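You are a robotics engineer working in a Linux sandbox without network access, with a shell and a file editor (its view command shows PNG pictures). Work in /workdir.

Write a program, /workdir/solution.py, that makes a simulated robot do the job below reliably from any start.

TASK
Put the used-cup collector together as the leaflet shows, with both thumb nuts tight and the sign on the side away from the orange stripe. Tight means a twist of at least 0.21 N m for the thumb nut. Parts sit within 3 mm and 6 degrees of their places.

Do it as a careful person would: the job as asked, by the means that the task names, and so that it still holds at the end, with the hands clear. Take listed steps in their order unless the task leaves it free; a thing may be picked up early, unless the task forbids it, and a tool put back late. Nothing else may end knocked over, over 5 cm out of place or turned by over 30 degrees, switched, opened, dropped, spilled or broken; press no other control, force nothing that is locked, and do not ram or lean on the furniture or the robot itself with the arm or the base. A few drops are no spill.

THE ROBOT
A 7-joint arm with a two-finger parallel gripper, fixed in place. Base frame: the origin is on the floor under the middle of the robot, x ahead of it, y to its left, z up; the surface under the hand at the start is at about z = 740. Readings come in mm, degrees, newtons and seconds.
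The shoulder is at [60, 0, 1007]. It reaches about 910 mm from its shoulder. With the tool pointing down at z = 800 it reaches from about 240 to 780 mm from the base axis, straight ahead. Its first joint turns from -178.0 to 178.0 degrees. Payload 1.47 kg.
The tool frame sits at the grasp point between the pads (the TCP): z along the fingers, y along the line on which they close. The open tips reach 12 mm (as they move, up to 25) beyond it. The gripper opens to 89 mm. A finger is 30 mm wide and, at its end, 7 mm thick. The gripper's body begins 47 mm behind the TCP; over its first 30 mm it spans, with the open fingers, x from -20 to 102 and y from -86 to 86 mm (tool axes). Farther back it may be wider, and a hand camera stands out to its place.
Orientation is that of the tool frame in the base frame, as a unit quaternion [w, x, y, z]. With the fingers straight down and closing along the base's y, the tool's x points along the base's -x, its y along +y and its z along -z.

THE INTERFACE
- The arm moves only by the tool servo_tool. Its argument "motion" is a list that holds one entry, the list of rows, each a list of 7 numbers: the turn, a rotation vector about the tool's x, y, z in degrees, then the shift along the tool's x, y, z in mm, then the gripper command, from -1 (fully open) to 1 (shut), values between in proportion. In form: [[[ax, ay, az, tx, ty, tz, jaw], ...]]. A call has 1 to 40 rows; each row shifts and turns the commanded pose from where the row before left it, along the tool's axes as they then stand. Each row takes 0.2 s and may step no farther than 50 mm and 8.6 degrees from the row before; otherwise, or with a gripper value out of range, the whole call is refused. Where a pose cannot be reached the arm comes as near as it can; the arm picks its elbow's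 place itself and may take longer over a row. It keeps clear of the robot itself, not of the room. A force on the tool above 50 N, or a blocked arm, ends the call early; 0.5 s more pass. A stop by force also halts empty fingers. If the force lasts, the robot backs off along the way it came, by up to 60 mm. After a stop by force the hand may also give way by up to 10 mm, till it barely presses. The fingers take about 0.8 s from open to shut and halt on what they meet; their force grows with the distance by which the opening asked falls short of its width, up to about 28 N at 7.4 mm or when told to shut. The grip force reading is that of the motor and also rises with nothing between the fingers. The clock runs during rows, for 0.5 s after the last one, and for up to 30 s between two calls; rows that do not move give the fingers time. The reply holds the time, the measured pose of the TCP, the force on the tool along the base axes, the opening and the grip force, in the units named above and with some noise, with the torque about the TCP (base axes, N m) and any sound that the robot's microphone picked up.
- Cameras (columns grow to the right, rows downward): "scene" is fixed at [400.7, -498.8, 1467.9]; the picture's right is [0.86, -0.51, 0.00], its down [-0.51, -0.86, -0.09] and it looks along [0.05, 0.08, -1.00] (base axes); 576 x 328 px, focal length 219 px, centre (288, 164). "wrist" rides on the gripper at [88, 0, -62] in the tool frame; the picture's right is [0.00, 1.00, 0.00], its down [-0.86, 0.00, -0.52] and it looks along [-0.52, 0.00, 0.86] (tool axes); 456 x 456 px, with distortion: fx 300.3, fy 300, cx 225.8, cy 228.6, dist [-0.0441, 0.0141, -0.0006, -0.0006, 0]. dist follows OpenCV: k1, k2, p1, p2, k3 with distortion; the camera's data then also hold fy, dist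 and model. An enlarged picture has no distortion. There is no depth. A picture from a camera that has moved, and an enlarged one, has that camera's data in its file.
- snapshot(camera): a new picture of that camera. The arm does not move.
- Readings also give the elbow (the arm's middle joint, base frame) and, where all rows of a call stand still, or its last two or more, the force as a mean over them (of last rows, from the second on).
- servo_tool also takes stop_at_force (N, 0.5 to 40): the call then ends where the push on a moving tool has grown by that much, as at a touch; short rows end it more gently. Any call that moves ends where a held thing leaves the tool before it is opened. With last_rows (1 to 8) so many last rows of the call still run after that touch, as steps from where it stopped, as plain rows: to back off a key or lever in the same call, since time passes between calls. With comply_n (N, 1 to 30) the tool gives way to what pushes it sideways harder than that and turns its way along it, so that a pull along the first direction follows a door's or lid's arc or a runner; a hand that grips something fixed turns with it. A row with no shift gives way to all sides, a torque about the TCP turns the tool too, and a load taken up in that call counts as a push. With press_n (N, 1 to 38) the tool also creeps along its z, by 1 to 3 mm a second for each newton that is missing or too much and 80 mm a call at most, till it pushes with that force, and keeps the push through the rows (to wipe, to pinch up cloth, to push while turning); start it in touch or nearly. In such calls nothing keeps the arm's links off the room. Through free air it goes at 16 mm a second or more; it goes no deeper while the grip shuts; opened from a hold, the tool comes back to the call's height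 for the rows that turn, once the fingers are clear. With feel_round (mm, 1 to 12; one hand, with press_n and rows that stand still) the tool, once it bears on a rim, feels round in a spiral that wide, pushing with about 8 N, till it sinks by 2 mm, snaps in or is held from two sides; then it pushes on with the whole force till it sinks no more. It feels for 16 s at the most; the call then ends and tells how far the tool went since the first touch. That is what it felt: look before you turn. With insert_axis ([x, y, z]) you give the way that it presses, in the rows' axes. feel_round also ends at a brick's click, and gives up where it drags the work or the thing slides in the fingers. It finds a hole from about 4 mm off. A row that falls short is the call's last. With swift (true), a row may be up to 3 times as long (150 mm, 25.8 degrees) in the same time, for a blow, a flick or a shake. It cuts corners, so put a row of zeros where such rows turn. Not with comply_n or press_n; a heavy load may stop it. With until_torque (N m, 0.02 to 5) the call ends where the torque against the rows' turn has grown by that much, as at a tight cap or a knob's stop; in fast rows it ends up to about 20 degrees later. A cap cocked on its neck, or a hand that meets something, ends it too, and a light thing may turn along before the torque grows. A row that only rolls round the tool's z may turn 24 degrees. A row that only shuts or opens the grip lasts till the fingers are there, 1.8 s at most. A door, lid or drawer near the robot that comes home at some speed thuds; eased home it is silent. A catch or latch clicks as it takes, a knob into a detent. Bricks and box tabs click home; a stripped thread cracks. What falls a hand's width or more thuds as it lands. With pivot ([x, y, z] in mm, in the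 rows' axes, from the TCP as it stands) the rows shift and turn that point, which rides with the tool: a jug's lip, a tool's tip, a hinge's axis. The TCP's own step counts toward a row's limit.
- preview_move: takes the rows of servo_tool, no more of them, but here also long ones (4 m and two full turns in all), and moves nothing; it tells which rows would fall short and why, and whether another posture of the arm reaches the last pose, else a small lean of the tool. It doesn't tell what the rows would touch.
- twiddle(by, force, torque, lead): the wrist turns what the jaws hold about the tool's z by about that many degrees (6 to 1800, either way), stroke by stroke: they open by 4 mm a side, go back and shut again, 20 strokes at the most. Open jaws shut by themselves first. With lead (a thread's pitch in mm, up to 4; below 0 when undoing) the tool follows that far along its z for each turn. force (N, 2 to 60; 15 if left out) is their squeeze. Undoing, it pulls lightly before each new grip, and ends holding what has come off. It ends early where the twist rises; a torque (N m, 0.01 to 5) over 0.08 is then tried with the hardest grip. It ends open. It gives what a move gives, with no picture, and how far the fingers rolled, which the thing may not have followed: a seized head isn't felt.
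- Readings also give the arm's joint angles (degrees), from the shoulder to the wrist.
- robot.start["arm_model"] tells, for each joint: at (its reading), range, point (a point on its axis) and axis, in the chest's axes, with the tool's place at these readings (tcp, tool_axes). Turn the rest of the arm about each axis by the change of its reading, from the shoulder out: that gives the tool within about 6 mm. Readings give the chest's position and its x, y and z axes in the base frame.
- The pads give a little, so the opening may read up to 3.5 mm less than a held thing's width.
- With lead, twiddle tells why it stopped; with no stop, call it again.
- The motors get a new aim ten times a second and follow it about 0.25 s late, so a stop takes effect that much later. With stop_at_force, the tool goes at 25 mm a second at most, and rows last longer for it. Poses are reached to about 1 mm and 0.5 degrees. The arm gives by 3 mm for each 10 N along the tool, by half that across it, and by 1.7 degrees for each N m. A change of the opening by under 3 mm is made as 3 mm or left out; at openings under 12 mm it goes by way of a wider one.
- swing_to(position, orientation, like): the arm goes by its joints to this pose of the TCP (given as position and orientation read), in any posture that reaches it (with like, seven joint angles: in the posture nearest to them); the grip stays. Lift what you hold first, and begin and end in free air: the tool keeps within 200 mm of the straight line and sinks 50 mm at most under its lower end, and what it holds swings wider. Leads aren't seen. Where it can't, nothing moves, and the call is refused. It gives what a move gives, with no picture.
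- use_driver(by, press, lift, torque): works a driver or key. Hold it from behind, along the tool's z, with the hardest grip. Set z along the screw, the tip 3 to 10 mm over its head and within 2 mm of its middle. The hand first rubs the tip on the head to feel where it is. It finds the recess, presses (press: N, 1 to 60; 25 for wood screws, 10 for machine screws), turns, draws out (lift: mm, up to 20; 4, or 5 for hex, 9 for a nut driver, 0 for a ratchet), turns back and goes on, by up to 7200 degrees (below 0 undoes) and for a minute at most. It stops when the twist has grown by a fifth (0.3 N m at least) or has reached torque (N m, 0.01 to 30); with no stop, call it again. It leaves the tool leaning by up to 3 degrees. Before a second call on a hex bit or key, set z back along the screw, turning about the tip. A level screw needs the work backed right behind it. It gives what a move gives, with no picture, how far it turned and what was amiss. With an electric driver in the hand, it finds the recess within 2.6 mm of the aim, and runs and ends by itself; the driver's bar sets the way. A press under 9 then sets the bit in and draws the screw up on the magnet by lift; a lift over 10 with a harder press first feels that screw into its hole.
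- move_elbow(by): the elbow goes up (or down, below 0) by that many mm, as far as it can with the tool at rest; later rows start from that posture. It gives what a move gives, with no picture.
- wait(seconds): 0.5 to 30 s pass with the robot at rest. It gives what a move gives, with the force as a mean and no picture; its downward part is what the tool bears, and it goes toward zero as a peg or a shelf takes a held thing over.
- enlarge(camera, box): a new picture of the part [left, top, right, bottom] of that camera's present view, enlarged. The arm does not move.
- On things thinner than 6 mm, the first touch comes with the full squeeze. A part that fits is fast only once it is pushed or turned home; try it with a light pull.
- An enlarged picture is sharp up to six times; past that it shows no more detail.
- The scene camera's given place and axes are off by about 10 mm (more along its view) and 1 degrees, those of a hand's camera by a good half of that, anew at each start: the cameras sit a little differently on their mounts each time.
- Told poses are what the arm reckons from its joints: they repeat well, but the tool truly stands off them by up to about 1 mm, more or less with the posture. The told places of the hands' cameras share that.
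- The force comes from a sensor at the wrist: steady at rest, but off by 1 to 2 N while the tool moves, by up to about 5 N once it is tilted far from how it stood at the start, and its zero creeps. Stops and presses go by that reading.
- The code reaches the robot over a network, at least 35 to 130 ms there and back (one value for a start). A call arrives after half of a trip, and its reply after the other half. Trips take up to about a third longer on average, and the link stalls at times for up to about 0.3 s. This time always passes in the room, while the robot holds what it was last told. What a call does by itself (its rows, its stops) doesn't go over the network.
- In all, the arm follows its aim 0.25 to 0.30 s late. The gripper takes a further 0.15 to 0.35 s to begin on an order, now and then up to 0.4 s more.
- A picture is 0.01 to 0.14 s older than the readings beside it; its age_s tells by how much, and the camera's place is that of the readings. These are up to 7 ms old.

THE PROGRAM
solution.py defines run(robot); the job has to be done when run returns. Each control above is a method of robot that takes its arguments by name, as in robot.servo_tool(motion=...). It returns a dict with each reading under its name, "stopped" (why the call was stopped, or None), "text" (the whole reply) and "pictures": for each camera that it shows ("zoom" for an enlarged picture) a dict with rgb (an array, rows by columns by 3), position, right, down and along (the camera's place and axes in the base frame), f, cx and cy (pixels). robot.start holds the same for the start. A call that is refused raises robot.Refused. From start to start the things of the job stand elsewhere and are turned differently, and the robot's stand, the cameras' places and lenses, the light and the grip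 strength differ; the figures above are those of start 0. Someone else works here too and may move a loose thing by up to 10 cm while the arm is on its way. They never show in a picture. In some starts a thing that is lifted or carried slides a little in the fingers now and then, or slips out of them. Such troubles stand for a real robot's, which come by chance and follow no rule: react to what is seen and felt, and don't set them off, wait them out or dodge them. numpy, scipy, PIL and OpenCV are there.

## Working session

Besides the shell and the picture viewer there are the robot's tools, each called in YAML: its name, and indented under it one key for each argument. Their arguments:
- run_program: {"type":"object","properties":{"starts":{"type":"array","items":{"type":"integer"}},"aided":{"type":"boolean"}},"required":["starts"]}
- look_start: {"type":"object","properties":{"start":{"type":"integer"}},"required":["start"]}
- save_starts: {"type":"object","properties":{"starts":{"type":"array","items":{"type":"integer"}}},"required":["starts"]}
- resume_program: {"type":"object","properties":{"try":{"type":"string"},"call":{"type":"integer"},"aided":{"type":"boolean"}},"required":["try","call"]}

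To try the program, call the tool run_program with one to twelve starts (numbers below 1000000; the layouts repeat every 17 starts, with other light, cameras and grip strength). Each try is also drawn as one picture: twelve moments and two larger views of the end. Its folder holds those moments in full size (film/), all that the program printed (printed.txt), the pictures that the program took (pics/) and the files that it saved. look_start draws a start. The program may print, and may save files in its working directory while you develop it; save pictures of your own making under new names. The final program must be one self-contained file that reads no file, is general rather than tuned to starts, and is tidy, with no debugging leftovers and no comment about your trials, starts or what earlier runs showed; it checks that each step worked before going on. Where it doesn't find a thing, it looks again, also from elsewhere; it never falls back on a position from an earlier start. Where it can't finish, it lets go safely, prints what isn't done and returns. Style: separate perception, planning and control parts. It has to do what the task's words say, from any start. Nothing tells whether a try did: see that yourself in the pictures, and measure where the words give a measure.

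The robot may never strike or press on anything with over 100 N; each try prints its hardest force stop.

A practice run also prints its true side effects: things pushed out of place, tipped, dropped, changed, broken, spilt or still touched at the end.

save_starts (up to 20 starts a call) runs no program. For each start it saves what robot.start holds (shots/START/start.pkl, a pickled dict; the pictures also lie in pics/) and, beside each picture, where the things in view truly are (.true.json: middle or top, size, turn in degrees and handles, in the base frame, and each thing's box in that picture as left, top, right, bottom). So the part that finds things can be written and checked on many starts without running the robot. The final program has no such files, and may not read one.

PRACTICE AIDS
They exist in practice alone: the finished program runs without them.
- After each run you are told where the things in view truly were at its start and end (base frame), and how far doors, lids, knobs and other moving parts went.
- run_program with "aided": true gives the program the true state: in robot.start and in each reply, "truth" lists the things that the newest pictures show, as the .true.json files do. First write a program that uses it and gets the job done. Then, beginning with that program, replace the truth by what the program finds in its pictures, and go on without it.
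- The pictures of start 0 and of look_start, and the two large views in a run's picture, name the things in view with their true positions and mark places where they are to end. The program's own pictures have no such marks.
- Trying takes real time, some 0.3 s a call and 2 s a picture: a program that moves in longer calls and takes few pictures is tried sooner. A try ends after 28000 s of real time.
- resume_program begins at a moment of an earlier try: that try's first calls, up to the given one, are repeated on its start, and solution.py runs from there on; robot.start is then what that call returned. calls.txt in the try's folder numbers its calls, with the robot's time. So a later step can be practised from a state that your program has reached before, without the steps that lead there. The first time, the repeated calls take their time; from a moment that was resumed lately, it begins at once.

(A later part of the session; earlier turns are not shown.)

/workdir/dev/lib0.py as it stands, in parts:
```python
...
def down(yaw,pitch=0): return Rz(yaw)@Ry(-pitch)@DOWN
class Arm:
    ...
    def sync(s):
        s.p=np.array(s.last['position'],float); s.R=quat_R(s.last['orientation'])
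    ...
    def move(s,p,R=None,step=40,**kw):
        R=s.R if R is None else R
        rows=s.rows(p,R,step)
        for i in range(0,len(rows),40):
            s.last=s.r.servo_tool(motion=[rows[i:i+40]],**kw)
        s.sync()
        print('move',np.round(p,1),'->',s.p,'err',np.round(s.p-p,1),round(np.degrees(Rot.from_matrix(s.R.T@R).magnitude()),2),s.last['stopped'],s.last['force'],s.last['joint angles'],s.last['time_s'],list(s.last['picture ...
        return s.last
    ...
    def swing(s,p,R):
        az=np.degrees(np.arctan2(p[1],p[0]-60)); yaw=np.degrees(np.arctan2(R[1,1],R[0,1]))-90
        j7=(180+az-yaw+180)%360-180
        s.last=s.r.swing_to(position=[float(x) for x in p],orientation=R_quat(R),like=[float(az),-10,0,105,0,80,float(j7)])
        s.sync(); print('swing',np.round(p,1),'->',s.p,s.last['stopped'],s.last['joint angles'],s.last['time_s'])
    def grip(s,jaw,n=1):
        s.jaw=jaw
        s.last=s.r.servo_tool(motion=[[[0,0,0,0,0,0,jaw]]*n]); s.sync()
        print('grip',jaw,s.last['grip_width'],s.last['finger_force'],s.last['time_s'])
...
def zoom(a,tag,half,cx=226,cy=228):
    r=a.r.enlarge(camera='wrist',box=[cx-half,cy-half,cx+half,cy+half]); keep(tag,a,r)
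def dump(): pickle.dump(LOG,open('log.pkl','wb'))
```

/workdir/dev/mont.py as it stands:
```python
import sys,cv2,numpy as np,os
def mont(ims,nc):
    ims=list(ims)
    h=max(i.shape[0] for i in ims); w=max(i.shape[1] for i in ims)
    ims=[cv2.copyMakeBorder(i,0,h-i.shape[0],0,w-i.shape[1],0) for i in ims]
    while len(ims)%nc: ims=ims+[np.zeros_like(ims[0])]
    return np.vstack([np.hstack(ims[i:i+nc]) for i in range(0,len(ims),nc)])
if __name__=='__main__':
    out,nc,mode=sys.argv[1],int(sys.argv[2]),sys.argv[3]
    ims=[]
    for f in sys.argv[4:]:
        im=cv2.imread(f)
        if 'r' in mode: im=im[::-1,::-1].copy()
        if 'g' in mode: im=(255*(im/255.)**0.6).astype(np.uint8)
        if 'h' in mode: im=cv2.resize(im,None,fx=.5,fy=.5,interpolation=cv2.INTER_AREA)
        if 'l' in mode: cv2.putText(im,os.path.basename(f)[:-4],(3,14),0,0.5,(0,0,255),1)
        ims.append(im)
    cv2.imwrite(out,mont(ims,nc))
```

View /workdir/dev/m1.png

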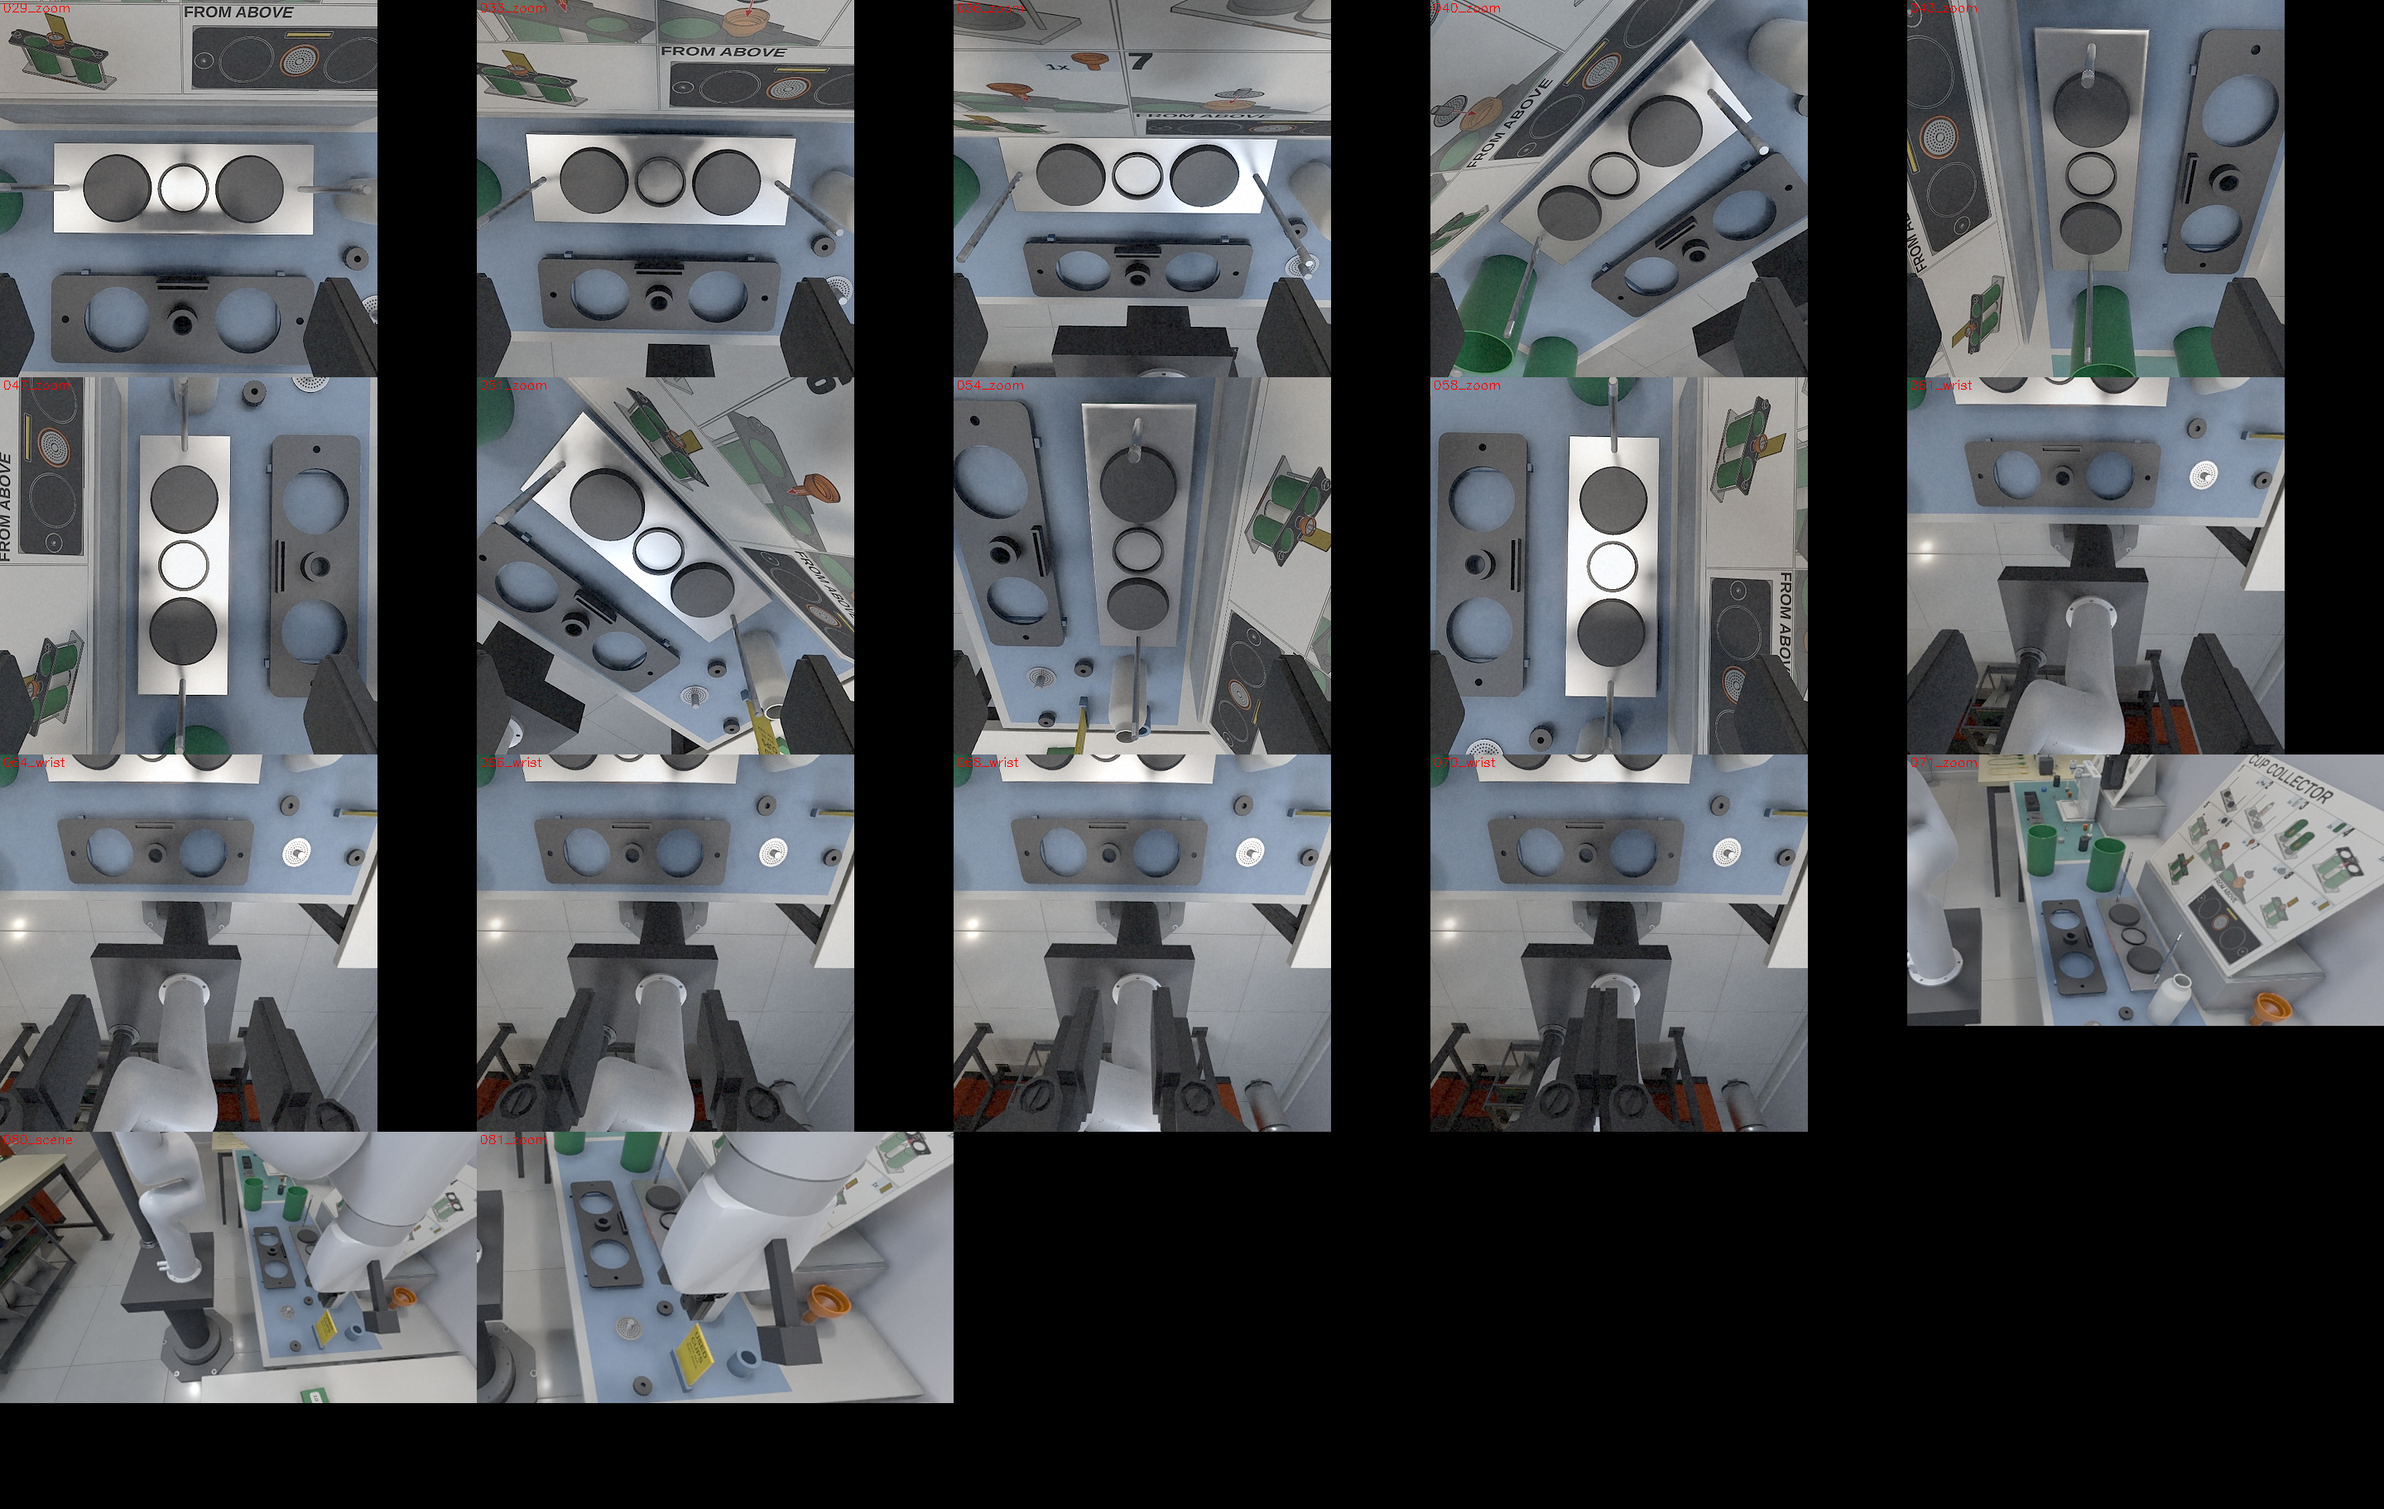

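```bash
cd /workdir; cp runs/005_start6/log.pkl dev/base6.pkl; cat dev/lib0.py > solution.py; cat >> solution.py <<'E'
def run(robot):
    np.set_printoptions(suppress=True,precision=2)
    a=Arm(robot)
    a.move([400,0,1150],down(0))
    a.swing([400,0,1150],down(180))
    a.move([500,0,1000],down(180))
    for d in ([.3,0,0],[0,.3,0],[0,0,.3],[-.3,0,0]):
        p0=a.p.copy(); out=[]
        for k in range(9):
            a.last=robot.servo_tool(motion=[[[0,0,0,*d,-1]]]); a.sync(); out.append(np.round(a.R.T@(a.p-p0),1).tolist())
        print(d,out)
    # dead reckoning
    rng=np.random.default_rng(0); pc=a.p.copy(); Rc=a.R.copy()
    for k in range(14):
        d=rng.normal(size=3)*(10 if k<7 else 2)
        a.last=robot.servo_tool(motion=[[[0,0,0,*d,-1]]]); p0=a.p.copy(); a.sync(); pc=pc+Rc@d
        print(Rc@d,'acc err',a.p-pc,'step err',a.p-p0-Rc@d,np.degrees(Rot.from_matrix(a.R@Rc.T).as_rotvec()))
    a.move([440,280,1000],down(180))
    a.move([440,-240,1000],down(180))
    a.move([640,-300,1000],down(180))
    for j in (1,.5,0,-.5,-1):
        a.move([640,-320,790],down(150)); a.grip(j)
        a.move([640,-320,735],down(150),step=5,stop_at_force=4)
        print(a.last['text'].replace('\n','; ')[:330])
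        r=robot.wait(seconds=0.5); print('  wait',r['position'],r['force'])
        if j==1:
            for k in range(4):
                r=robot.servo_tool(motion=[[[0,0,0,0,0,1 if k<2 else 0,j]]]); print('  push',r['position'],r['force'])
        a.last=r; a.sync()
    a.move([640,-320,900],down(150))
E
```

```text
(no output)
```

run_program:
  starts: [6]

```text
start 6: the program ran to its end; ended at 92 s after 81 calls; force stops 0; side effects: none; picture: runs/006_start6/film.png
truly, at the start (base frame, mm): drain bottle middle [547.0, -172.0, 800.0], turned -82.0 degrees; top plate middle [395.0, 50.0, 761.0], turned -90.0 degrees; cup tube middle [362.0, 405.0, 805.0], turned -133.0 degrees; cup tube middle [541.0, 305.0, 805.0], turned 51.0 degrees; drain funnel middle [734.0, -206.0, 775.0], turned -57.0 degrees; strainer middle [399.0, -200.0, 752.0], turned -53.0 degrees; cup sign middle [466.0, -285.0, 795.0], turned -90.0 degrees; thumb nut middle [394.0, -307.0, 747.0], turned -36.0 degrees; thumb nut middle [473.0, -169.0, 747.0], turned -149.0 degrees; cup collector base middle [560.0, 50.0, 824.0], turned -90.0 degrees; cup collector leaflet middle [744.0, 50.0, 973.0], turned -90.0 degrees
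truly, at the end (base frame, mm): drain bottle middle [547.0, -172.0, 800.0], turned -82.0 degrees; top plate middle [395.0, 50.0, 761.0], turned -90.0 degrees; cup tube middle [362.0, 405.0, 805.0], turned -133.0 degrees; cup tube middle [541.0, 305.0, 805.0], turned 51.0 degrees; drain funnel middle [734.0, -206.0, 775.0], turned -57.0 degrees; strainer middle [399.0, -200.0, 752.0], turned -53.0 degrees; cup sign middle [466.0, -285.0, 795.0], turned -90.0 degrees; thumb nut middle [394.0, -307.0, 747.0], turned -36.0 degrees; thumb nut middle [473.0, -169.0, 747.0], turned -149.0 degrees; green tea pack middle [410.0, -460.0, 749.0], turned -86.0 degrees; cup collector leaflet middle [744.0, 50.0, 973.0], turned -90.0 degrees; cup collector base middle [560.0, 50.0, 824.0], turned -90.0 degrees
ove [ 640 -320  735] -> [ 640.7 -318.8  763.4] err [ 0.7  1.2 28.4] 0.27 stopped in row 8: the force on the tool changed by as much as was asked; the commanded pose now lies on the row's line, as far along as the tool got [-0.4, 0.2, 1.1] [-15.4, 53.8, -20.0, 73.3, 19.2, 56.1, -8.5] 78.1 []
time_s: 78.1; position: [640.7, -318.8, 763.4]; orientation: [0.002, 0.966, -0.258, -0.001]; force: [-0.4, 0.2, 1.1]; ft_torque: [0.11, 0.01, 0.02]; grip_width: 45.1; finger_force: 0.2; joint angles: [-15.4, 53.8, -20.0, 73.3, 19.2, 56.1, -8.5]; elbow: [310.9, -88.0, 1140.1]; joints allow a turn about the tool's z of: [200.0, -1
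  wait [640.4, -319.9, 763.5] [-0.2, -0.2, 0.4]
move [ 640 -320  790] -> [ 640.  -319.7  790. ] err [0.  0.3 0. ] 0.23 None [0.2, 0.1, 0.0] [-15.6, 51.4, -20.3, 72.9, 18.6, 58.9, -8.4] 80.1 []
grip -0.5 66.7 0.0 81.6
move [ 640 -320  735] -> [ 640.1 -320.2  759.3] err [ 0.1 -0.2 24.3] 0.16 stopped in row 9: the force on the tool changed by as much as was asked; the commanded pose now lies on the row's line, as far along as the tool got [-0.6, 0.8, 1.5] [-16.1, 54.3, -19.4, 72.9, 19.1, 56.0, -8.7] 83.9 []
time_s: 83.9; position: [640.1, -320.2, 759.3]; orientation: [-0.001, 0.966, -0.259, -0.001]; force: [-0.6, 0.8, 1.5]; ft_torque: [-0.06, 0.0, -0.02]; grip_width: 66.7; finger_force: 0.5; joint angles: [-16.1, 54.3, -19.4, 72.9, 19.1, 56.0, -8.7]; elbow: [311.9, -90.9, 1138.1]; joints allow a turn about the tool's z of: [200.0, 
  wait [640.0, -320.2, 759.3] [-0.4, 0.7, 1.0]
move [ 640 -320  790] -> [ 640.4 -319.6  790.1] err [0.4 0.4 0.1] 0.27 None [-0.3, 0.1, 0.2] [-15.8, 51.3, -19.9, 72.9, 18.3, 58.8, -8.3] 86.0 []
grip -1 88.8 0.0 87.4
move [ 640 -320  735] -> [ 640.  -319.6  752. ] err [ 0.   0.4 17. ] 0.16 stopped in row 10: the force on the tool changed by as much as was asked; the commanded pose now lies on the row's line, as far along as the tool got [-0.6, 0.1, 1.0] [-16.3, 54.8, -18.9, 73.1, 18.9, 55.1, -8.5] 89.9 []
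time_s: 89.9; position: [640.0, -319.6, 752.0]; orientation: [-0.001, 0.966, -0.259, -0.001]; force: [-0.6, 0.1, 1.0]; ft_torque: [-0.07, 0.01, -0.03]; grip_width: 88.8; finger_force: 0.3; joint angles: [-16.3, 54.8, -18.9, 73.1, 18.9, 55.1, -8.5]; elbow: [312.9, -92.2, 1135.0]; joints allow a turn about the tool's z of: [200.0,
  wait [640.1, -319.5, 752.0] [-0.4, 0.0, 0.6]
move [ 640 -320  900] -> [ 639.4 -319.1  899.4] err [-0.6  0.9 -0.6] 0.26 None [0.1, 0.0, -0.6] [-15.9, 44.2, -21.0, 66.7, 14.9, 71.6, -6.1] 92.4 []
```

```bash
cd /workdir; cat runs/006_start6/printed.txt | cut -c1-330 | head -32
```

```text
move [ 400    0 1150] -> [ 399.9   -0.1 1150.5] err [-0.1 -0.1  0.5] 0.2 None [-0.2, -0.3, 0.1] [-85.2, -50.6, 44.8, 107.0, 35.4, 109.7, 140.5] 1.6 []
swing [ 400    0 1150] -> [ 400.4   -0.4 1149.7] None [-0.3, -24.2, 0.3, 110.3, 0.0, 93.9, -0.3] 5.2
move [ 500    0 1000] -> [ 499.7    1.  1001. ] err [-0.3  1.   1. ] 0.38 None [-0.2, -0.1, 0.5] [-0.4, -6.9, 0.5, 118.9, -0.1, 67.9, 0.6] 6.8 []
[0.3, 0, 0] [[0.5, -0.1, 0.2], [0.5, 0.2, 0.4], [0.5, 0.2, 0.4], [0.5, 0.2, 0.4], [1.3, 0.1, 0.5], [1.3, 0.1, 0.5], [1.3, 0.1, 0.5], [2.5, 0.3, 0.4], [2.5, 0.3, 0.4]]
[0, 0.3, 0] [[0.0, 0.0, 0.0], [-0.1, 1.3, 0.1], [-0.1, 1.1, 0.1], [-0.1, 1.1, 0.1], [-0.1, 2.3, -0.2], [-0.1, 2.2, -0.2], [-0.1, 2.1, -0.2], [-0.1, 2.1, -0.2], [-0.1, 3.1, 0.0]]
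[0, 0, 0.3] [[-0.0, -0.1, -0.0], [-0.0, -0.0, 1.1], [-0.0, -0.0, 1.1], [-0.0, -0.0, 1.1], [-0.4, 0.2, 2.0], [-0.4, 0.2, 2.1], [-0.4, 0.2, 2.1], [-0.4, 0.2, 2.1], [-0.2, -0.0, 3.0]]
[-0.3, 0, 0] [[0.0, 0.0, 0.0], [0.0, 0.0, -0.1], [-0.8, 0.1, -0.1], [-0.8, 0.1, -0.1], [-0.8, 0.1, -0.1], [-2.0, -0.2, -0.1], [-2.0, -0.2, -0.2], [-2.0, -0.2, -0.1], [-2.0, -0.2, -0.1]]
[ 1.28  1.3  -6.4 ] acc err [-0.78 -0.3   0.  ] step err [-0.78 -0.3   0.  ] [0. 0. 0.]
[ 1.09  5.34 -3.62] acc err [-0.67 -0.14  0.03] step err [0.11 0.16 0.02] [0. 0. 0.]
[12.97 -9.53  7.08] acc err [-0.24  0.09 -0.55] step err [ 0.43  0.23 -0.58] [ 0.    0.11 -0.  ]
[-12.62   6.31  -0.45] acc err [-0.62 -0.12 -0.2 ] step err [-0.38 -0.21  0.35] [-0.   -0.11  0.  ]
[-23.26   2.35  12.41] acc err [-0.76  0.43 -0.01] step err [-0.14  0.55  0.19] [-0.   -0.11  0.  ]
[-7.3   5.49  3.14] acc err [-1.16 -0.26 -0.35] step err [-0.4  -0.69 -0.34] [-0.11  0.   -0.  ]
[  4.05 -10.45   1.31] acc err [-0.51 -0.11  0.24] step err [0.65 0.15 0.59] [0. 0. 0.]
[ 2.74  1.31 -0.7 ] acc err [-0.66  0.17  0.04] step err [-0.14  0.29 -0.2 ] [0. 0. 0.]
[ 1.8  -0.2   1.49] acc err [-0.76  0.07 -0.05] step err [-0.1  -0.1  -0.09] [0. 0. 0.]
[-1.84  0.93 -0.45] acc err [ 0.08 -0.76  0.39] step err [ 0.84 -0.83  0.45] [0. 0. 0.]
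[-2.02  0.43  0.31] acc err [-0.    0.01  0.48] step err [-0.08  0.77  0.09] [-0.   -0.11  0.  ]
[ 1.08 -0.44 -0.71] acc err [-0.18 -0.65 -0.01] step err [-0.18 -0.66 -0.49] [0. 0. 0.]
[-1.3   0.26 -1.57] acc err [-1.08 -0.71  0.26] step err [-0.9  -0.06  0.27] [-0.   -0.11  0.  ]
[ 3.01  2.49 -3.03] acc err [-0.59 -0.21  0.08] step err [ 0.49  0.51 -0.17] [0. 0. 0.]
move [ 440  280 1000] -> [ 439.9  278.9 1001.5] err [-0.1 -1.1  1.5] 0.6 None [-0.4, -0.3, -0.1] [14.6, -0.9, 21.4, 112.2, 0.9, 68.7, 35.3] 50.4 []
move [ 440 -240 1000] -> [ 438.  -237.6 1001. ] err [-2.   2.4  1. ] 0.36 None [0.1, 0.2, -0.1] [-11.2, -6.2, -20.2, 117.8, -2.1, 67.8, -30.3] 54.4 []
move [ 640 -300 1000] -> [ 639.5 -302.  1000.1] err [-0.5 -2.   0.1] 0.34 None [0.0, -0.1, -0.3] [-18.4, 41.3, -17.3, 53.8, 11.1, 86.2, -32.1] 57.0 []
move [ 640 -320  790] -> [ 640.6 -319.6  792.5] err [0.6 0.4 2.5] 0.23 None [0.3, 0.2, 0.9] [-16.0, 51.0, -19.4, 73.1, 17.6, 58.6, -7.8] 58.9 []
grip 1 0.0 21.6 62.1
move [ 640 -320  735] -> [ 639.5 -319.9  764.2] err [-0.5  0.1 29.2] 0.12 stopped in row 7: the force on the tool changed by as much as was asked; the commanded pose now lies on the row's line, as far along as the tool got [-0.2, -0.3, 0.7] [-15.3, 53.8, -20.5, 73.3, 19.9, 56.4, -9.1] 64.1 []
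time_s: 64.1; position: [639.5, -319.9, 764.2]; orientation: [-0.001, 0.966, -0.259, 0.0]; force: [-0.2, -0.3, 0.7]; ft_torque: [0.03, -0.02, 0.02]; grip_width: 0.0; finger_force: 21.2; joint angles: [-15.3, 53.8, -20.5, 73.3, 19.9, 56.4, -9.1]; elbow: [310.9, -88.1, 1140.0]; joints allow a turn about the tool's z of: [200.0, -1
  wait [639.6, -319.9, 764.2] [-0.3, -0.1, 0.2]
  push [639.7, -319.9, 764.2] [-0.5, 0.0, 2.0]
  push [639.8, -319.9, 764.2] [-1.3, 0.5, 3.9]
  push [639.8, -319.9, 764.2] [-1.5, 0.6, 4.1]
```

```bash
cd /workdir; cat dev/lib0.py > solution.py; cat >> solution.py <<'E'
def run(robot):
    np.set_printoptions(suppress=True,precision=2)
    a=Arm(robot)
    a.move([400,0,1150],down(0))
    a.swing([400,0,1150],down(180))
    def go(t,d,yaw,pitch):
        R=down(yaw,pitch); al=R@np.array([-.5163,0,.8564])
        p=np.array(t)-al*d-R@np.array([88,0,-62.])
        a.move(p,R); a.last=robot.wait(seconds=0.5); a.sync()
    def shot(tag,t,rad):
        c=a.p+a.R@[88,0,-62.]; d=np.array(t)-c
        x,y,z=d@a.R@[0,1,0],d@a.R@[-.8564,0,-.5163],d@a.R@[-.5163,0,.8564]
        h=max(38,int(300*rad/z)); u=int(np.clip(226+300*x/z,h,456-h)); v=int(np.clip(228+300*y/z,h,456-h))
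        zoom(a,tag,h,u,v)
    for yaw,pitch in ((180,-20),(90,0),(90,-31),(270,0),(45,10)):
        go([560,50,790],340,yaw,pitch)
        shot('ring',[560,50,755],45); shot('spig+',[560,130,755],60); shot('spig-',[560,-30,755],60)
        shot('post+',[560,198,895],25);shot('post-',[560,-98,895],25)
    for yaw,pitch in ((45,0),(90,-31),(135,0),(180,0),(270,0)):
        go([395,50,760],340,yaw,pitch)
        shot('plate',[395,50,760],180); shot('collar',[415,50,765],55); shot('hole+',[395,165,756],65); shot('hole-',[395,-65,756],65)
    for yaw,pitch in ((270,0),(180,-31),(180,0),(90,0),(20,10)):
        go([470,-230,780],320,yaw,pitch)
        shot('nut',[473,-169,748],22); shot('strainer',[399,-200,750],32); shot('sign',[466,-285,800],70); shot('bottle',[547,-172,805],75); shot('holder',[560,-283,760],35)
    for yaw,pitch in ((20,15),(60,0),(-20,25)):
        go([734,-206,780],320,yaw,pitch); shot('funnel',[734,-206,778],48)
    for yaw,pitch in ((90,0),(90,-31),(150,0)):
        go([541,305,810],360,yaw,pitch); shot('tube',[541,305,810],90)
    dump()
E
```

```text
(no output)
```

run_program:
  starts: [6]
  aided: true

```text
start 6: the program ran to its end; ended at 90 s after 120 calls; force stops 0; side effects: none; picture: runs/007_start6/film.png
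truly, at the start (base frame, mm): drain bottle middle [547.0, -172.0, 800.0], turned -82.0 degrees; top plate middle [395.0, 50.0, 761.0], turned -90.0 degrees; cup tube middle [362.0, 405.0, 805.0], turned -133.0 degrees; cup tube middle [541.0, 305.0, 805.0], turned 51.0 degrees; drain funnel middle [734.0, -206.0, 775.0], turned -57.0 degrees; strainer middle [399.0, -200.0, 752.0], turned -53.0 degrees; cup sign middle [466.0, -285.0, 795.0], turned -90.0 degrees; thumb nut middle [394.0, -307.0, 747.0], turned -36.0 degrees; thumb nut middle [473.0, -169.0, 747.0], turned -149.0 degrees; cup collector base middle [560.0, 50.0, 824.0], turned -90.0 degrees; cup collector leaflet middle [744.0, 50.0, 973.0], turned -90.0 degrees
truly, at the end (base frame, mm): drain bottle middle [547.0, -172.0, 800.0], turned -82.0 degrees; top plate middle [395.0, 50.0, 761.0], turned -90.0 degrees; cup tube middle [362.0, 405.0, 805.0], turned -133.0 degrees; cup tube middle [541.0, 305.0, 805.0], turned 51.0 degrees; drain funnel middle [734.0, -206.0, 775.0], turned -57.0 degrees; strainer middle [399.0, -200.0, 752.0], turned -53.0 degrees; cup sign middle [466.0, -285.0, 795.0], turned -90.0 degrees; thumb nut middle [394.0, -307.0, 747.0], turned -36.0 degrees; thumb nut middle [473.0, -169.0, 747.0], turned -149.0 degrees; cup collector leaflet middle [744.0, 50.0, 973.0], turned -90.0 degrees; cup collector base middle [560.0, 50.0, 824.0], turned -90.0 degrees; tap bonnet middle [530.0, 520.0, 763.0], turned -90.0 degrees
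6] err [ 0.2  0.7 -0.6] 0.42 None [0.4, -0.4, 0.0] [97.6, -97.2, -43.6, 139.9, -55.6, 124.2, -159.5] 32.5 []
move [ 395.    93.  1001.5] -> [ 393.5   91.7 1001.9] err [-1.5 -1.3  0.4] 1.0 None [-0.1, 0.0, -0.3] [149.6, -91.8, -50.0, 116.7, -68.7, 156.3, -175.4] 36.0 []
move [456.9 -11.9 989.2] -> [ 393.5   91.4 1001.9] err [-63.4 103.3  12.7] 54.62 None [-0.1, 0.0, -0.3] [149.6, -91.7, -50.1, 116.7, -68.7, 156.3, -175.3] 38.2 []
move [482.5  50.  989.2] -> [ 393.5   91.4 1001.9] err [-89.   41.4  12.7] 94.81 None [-0.1, -0.1, -0.4] [149.6, -91.7, -50.1, 116.7, -68.7, 156.3, -175.3] 40.4 []
move [395.  137.5 989.2] -> [395.2 137.1 989.5] err [ 0.2 -0.4  0.3] 0.18 None [0.0, 0.0, 0.1] [114.8, -72.3, -57.7, 128.9, -55.4, 101.9, -17.6] 46.9 []
move [ 470.  -152.8  992. ] -> [ 468.8 -153.7  991.8] err [-1.2 -0.9 -0.2] 0.27 None [-0.2, -0.1, 0.1] [91.9, -84.2, -58.2, 113.3, -70.1, 116.1, -58.3] 50.5 []
move [ 427.  -230.  1001.5] -> [ 427.1 -230.7 1001.9] err [ 0.1 -0.7  0.4] 0.15 None [0.0, 0.0, -0.2] [57.0, -98.0, -57.3, 138.2, -79.1, 87.6, 15.8] 54.9 []
move [ 547.2 -230.   992. ] -> [ 547.6 -230.1  992.2] err [ 0.4 -0.1  0.2] 0.36 None [0.2, -0.3, -0.2] [97.7, -70.4, -72.7, 91.3, -69.3, 106.3, 14.9] 57.8 []
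move [ 470.  -307.2  992. ] -> [ 469.3 -306.5  992.7] err [-0.7  0.7  0.7] 0.27 None [0.0, -0.1, -0.4] [78.6, -63.9, -75.1, 98.9, -61.6, 99.5, 93.4] 63.0 []
move [ 363.9 -268.6  975.4] -> [ 364.1 -268.9  975. ] err [ 0.2 -0.3 -0.4] 0.54 None [-0.3, 0.0, 0.2] [45.0, -67.5, -64.8, 128.8, -53.3, 84.0, 160.0] 66.9 []
move [ 612.3 -250.3  964.8] -> [ 612.2 -251.1  963.2] err [-0.1 -0.8 -1.6] 0.3 None [-0.4, -0.1, 0.2] [94.4, -60.9, -89.6, 92.2, -57.3, 75.1, 165.9] 71.1 []
move [ 695.4 -272.9  992. ] -> [ 689.4 -270.5  990.3] err [-6.   2.4 -1.7] 3.09 None [0.3, 0.4, -0.3] [144.6, -66.1, -106.6, 22.8, -64.5, 104.8, 110.3] 74.1 []
move [ 584.  -151.4  939.5] -> [ 593.1 -162.9  943.7] err [  9.1 -11.5   4.2] 6.99 None [-0.1, -0.3, -0.3] [157.9, -4.5, -174.9, 124.4, 0.5, 28.1, 175.6] 78.3 []
move [ 541.   207.1 1056.3] -> [ 539.6  206.8 1056. ] err [-1.4 -0.3 -0.3] 0.36 None [-0.1, 0.2, 0.1] [152.6, -14.7, -121.6, 91.7, -12.5, 80.6, 121.9] 82.8 []
move [ 541.   348.  1071.5] -> [ 540.5  279.4 1064. ] err [ -0.5 -68.6  -7.5] 15.08 None [-0.3, 0.4, -0.1] [175.1, -53.7, -89.0, 62.6, -65.6, 120.4, 149.9] 85.6 []
move [ 625.8  256.1 1056.3] -> [ 625.9  255.7 1055.9] err [ 0.1 -0.4 -0.4] 0.5 None [-0.1, -0.2, 0.3] [171.6, -61.3, -84.0, 52.0, -69.8, 111.9, 78.6] 89.0 []
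```

```bash
cd /workdir; cp runs/007_start6/log.pkl dev/parts6.pkl; cat > dev/show.py <<'E'
import sys,pickle,cv2,numpy as np
sys.path.insert(0,'/workdir/dev')
from mont import mont
L=pickle.load(open(sys.argv[1],'rb')); nc=int(sys.argv[2]); sc=float(sys.argv[3])
ims=[]
for i,e in enumerate(L):
    if e['tag'] in sys.argv[4:] or str(i) in sys.argv[4:]:
        im=(255*(e['pic']['rgb'][...,::-1]/255.)**0.7).astype(np.uint8); im=cv2.resize(im,None,fx=sc,fy=sc,interpolation=cv2.INTER_AREA)
        cv2.putText(im,f"{i} {e['tag']}",(3,14),0,0.5,(0,0,255),1); ims.append(im)
cv2.imwrite('/workdir/dev/m1.png',mont(ims,nc))
E
python3 dev/show.py dev/parts6.pkl 5 0.75 0 1 3 4 5 6 8 9 20 21 23 24 18 19 26 27 42 47 48 50 
```

```text
(no output)
```

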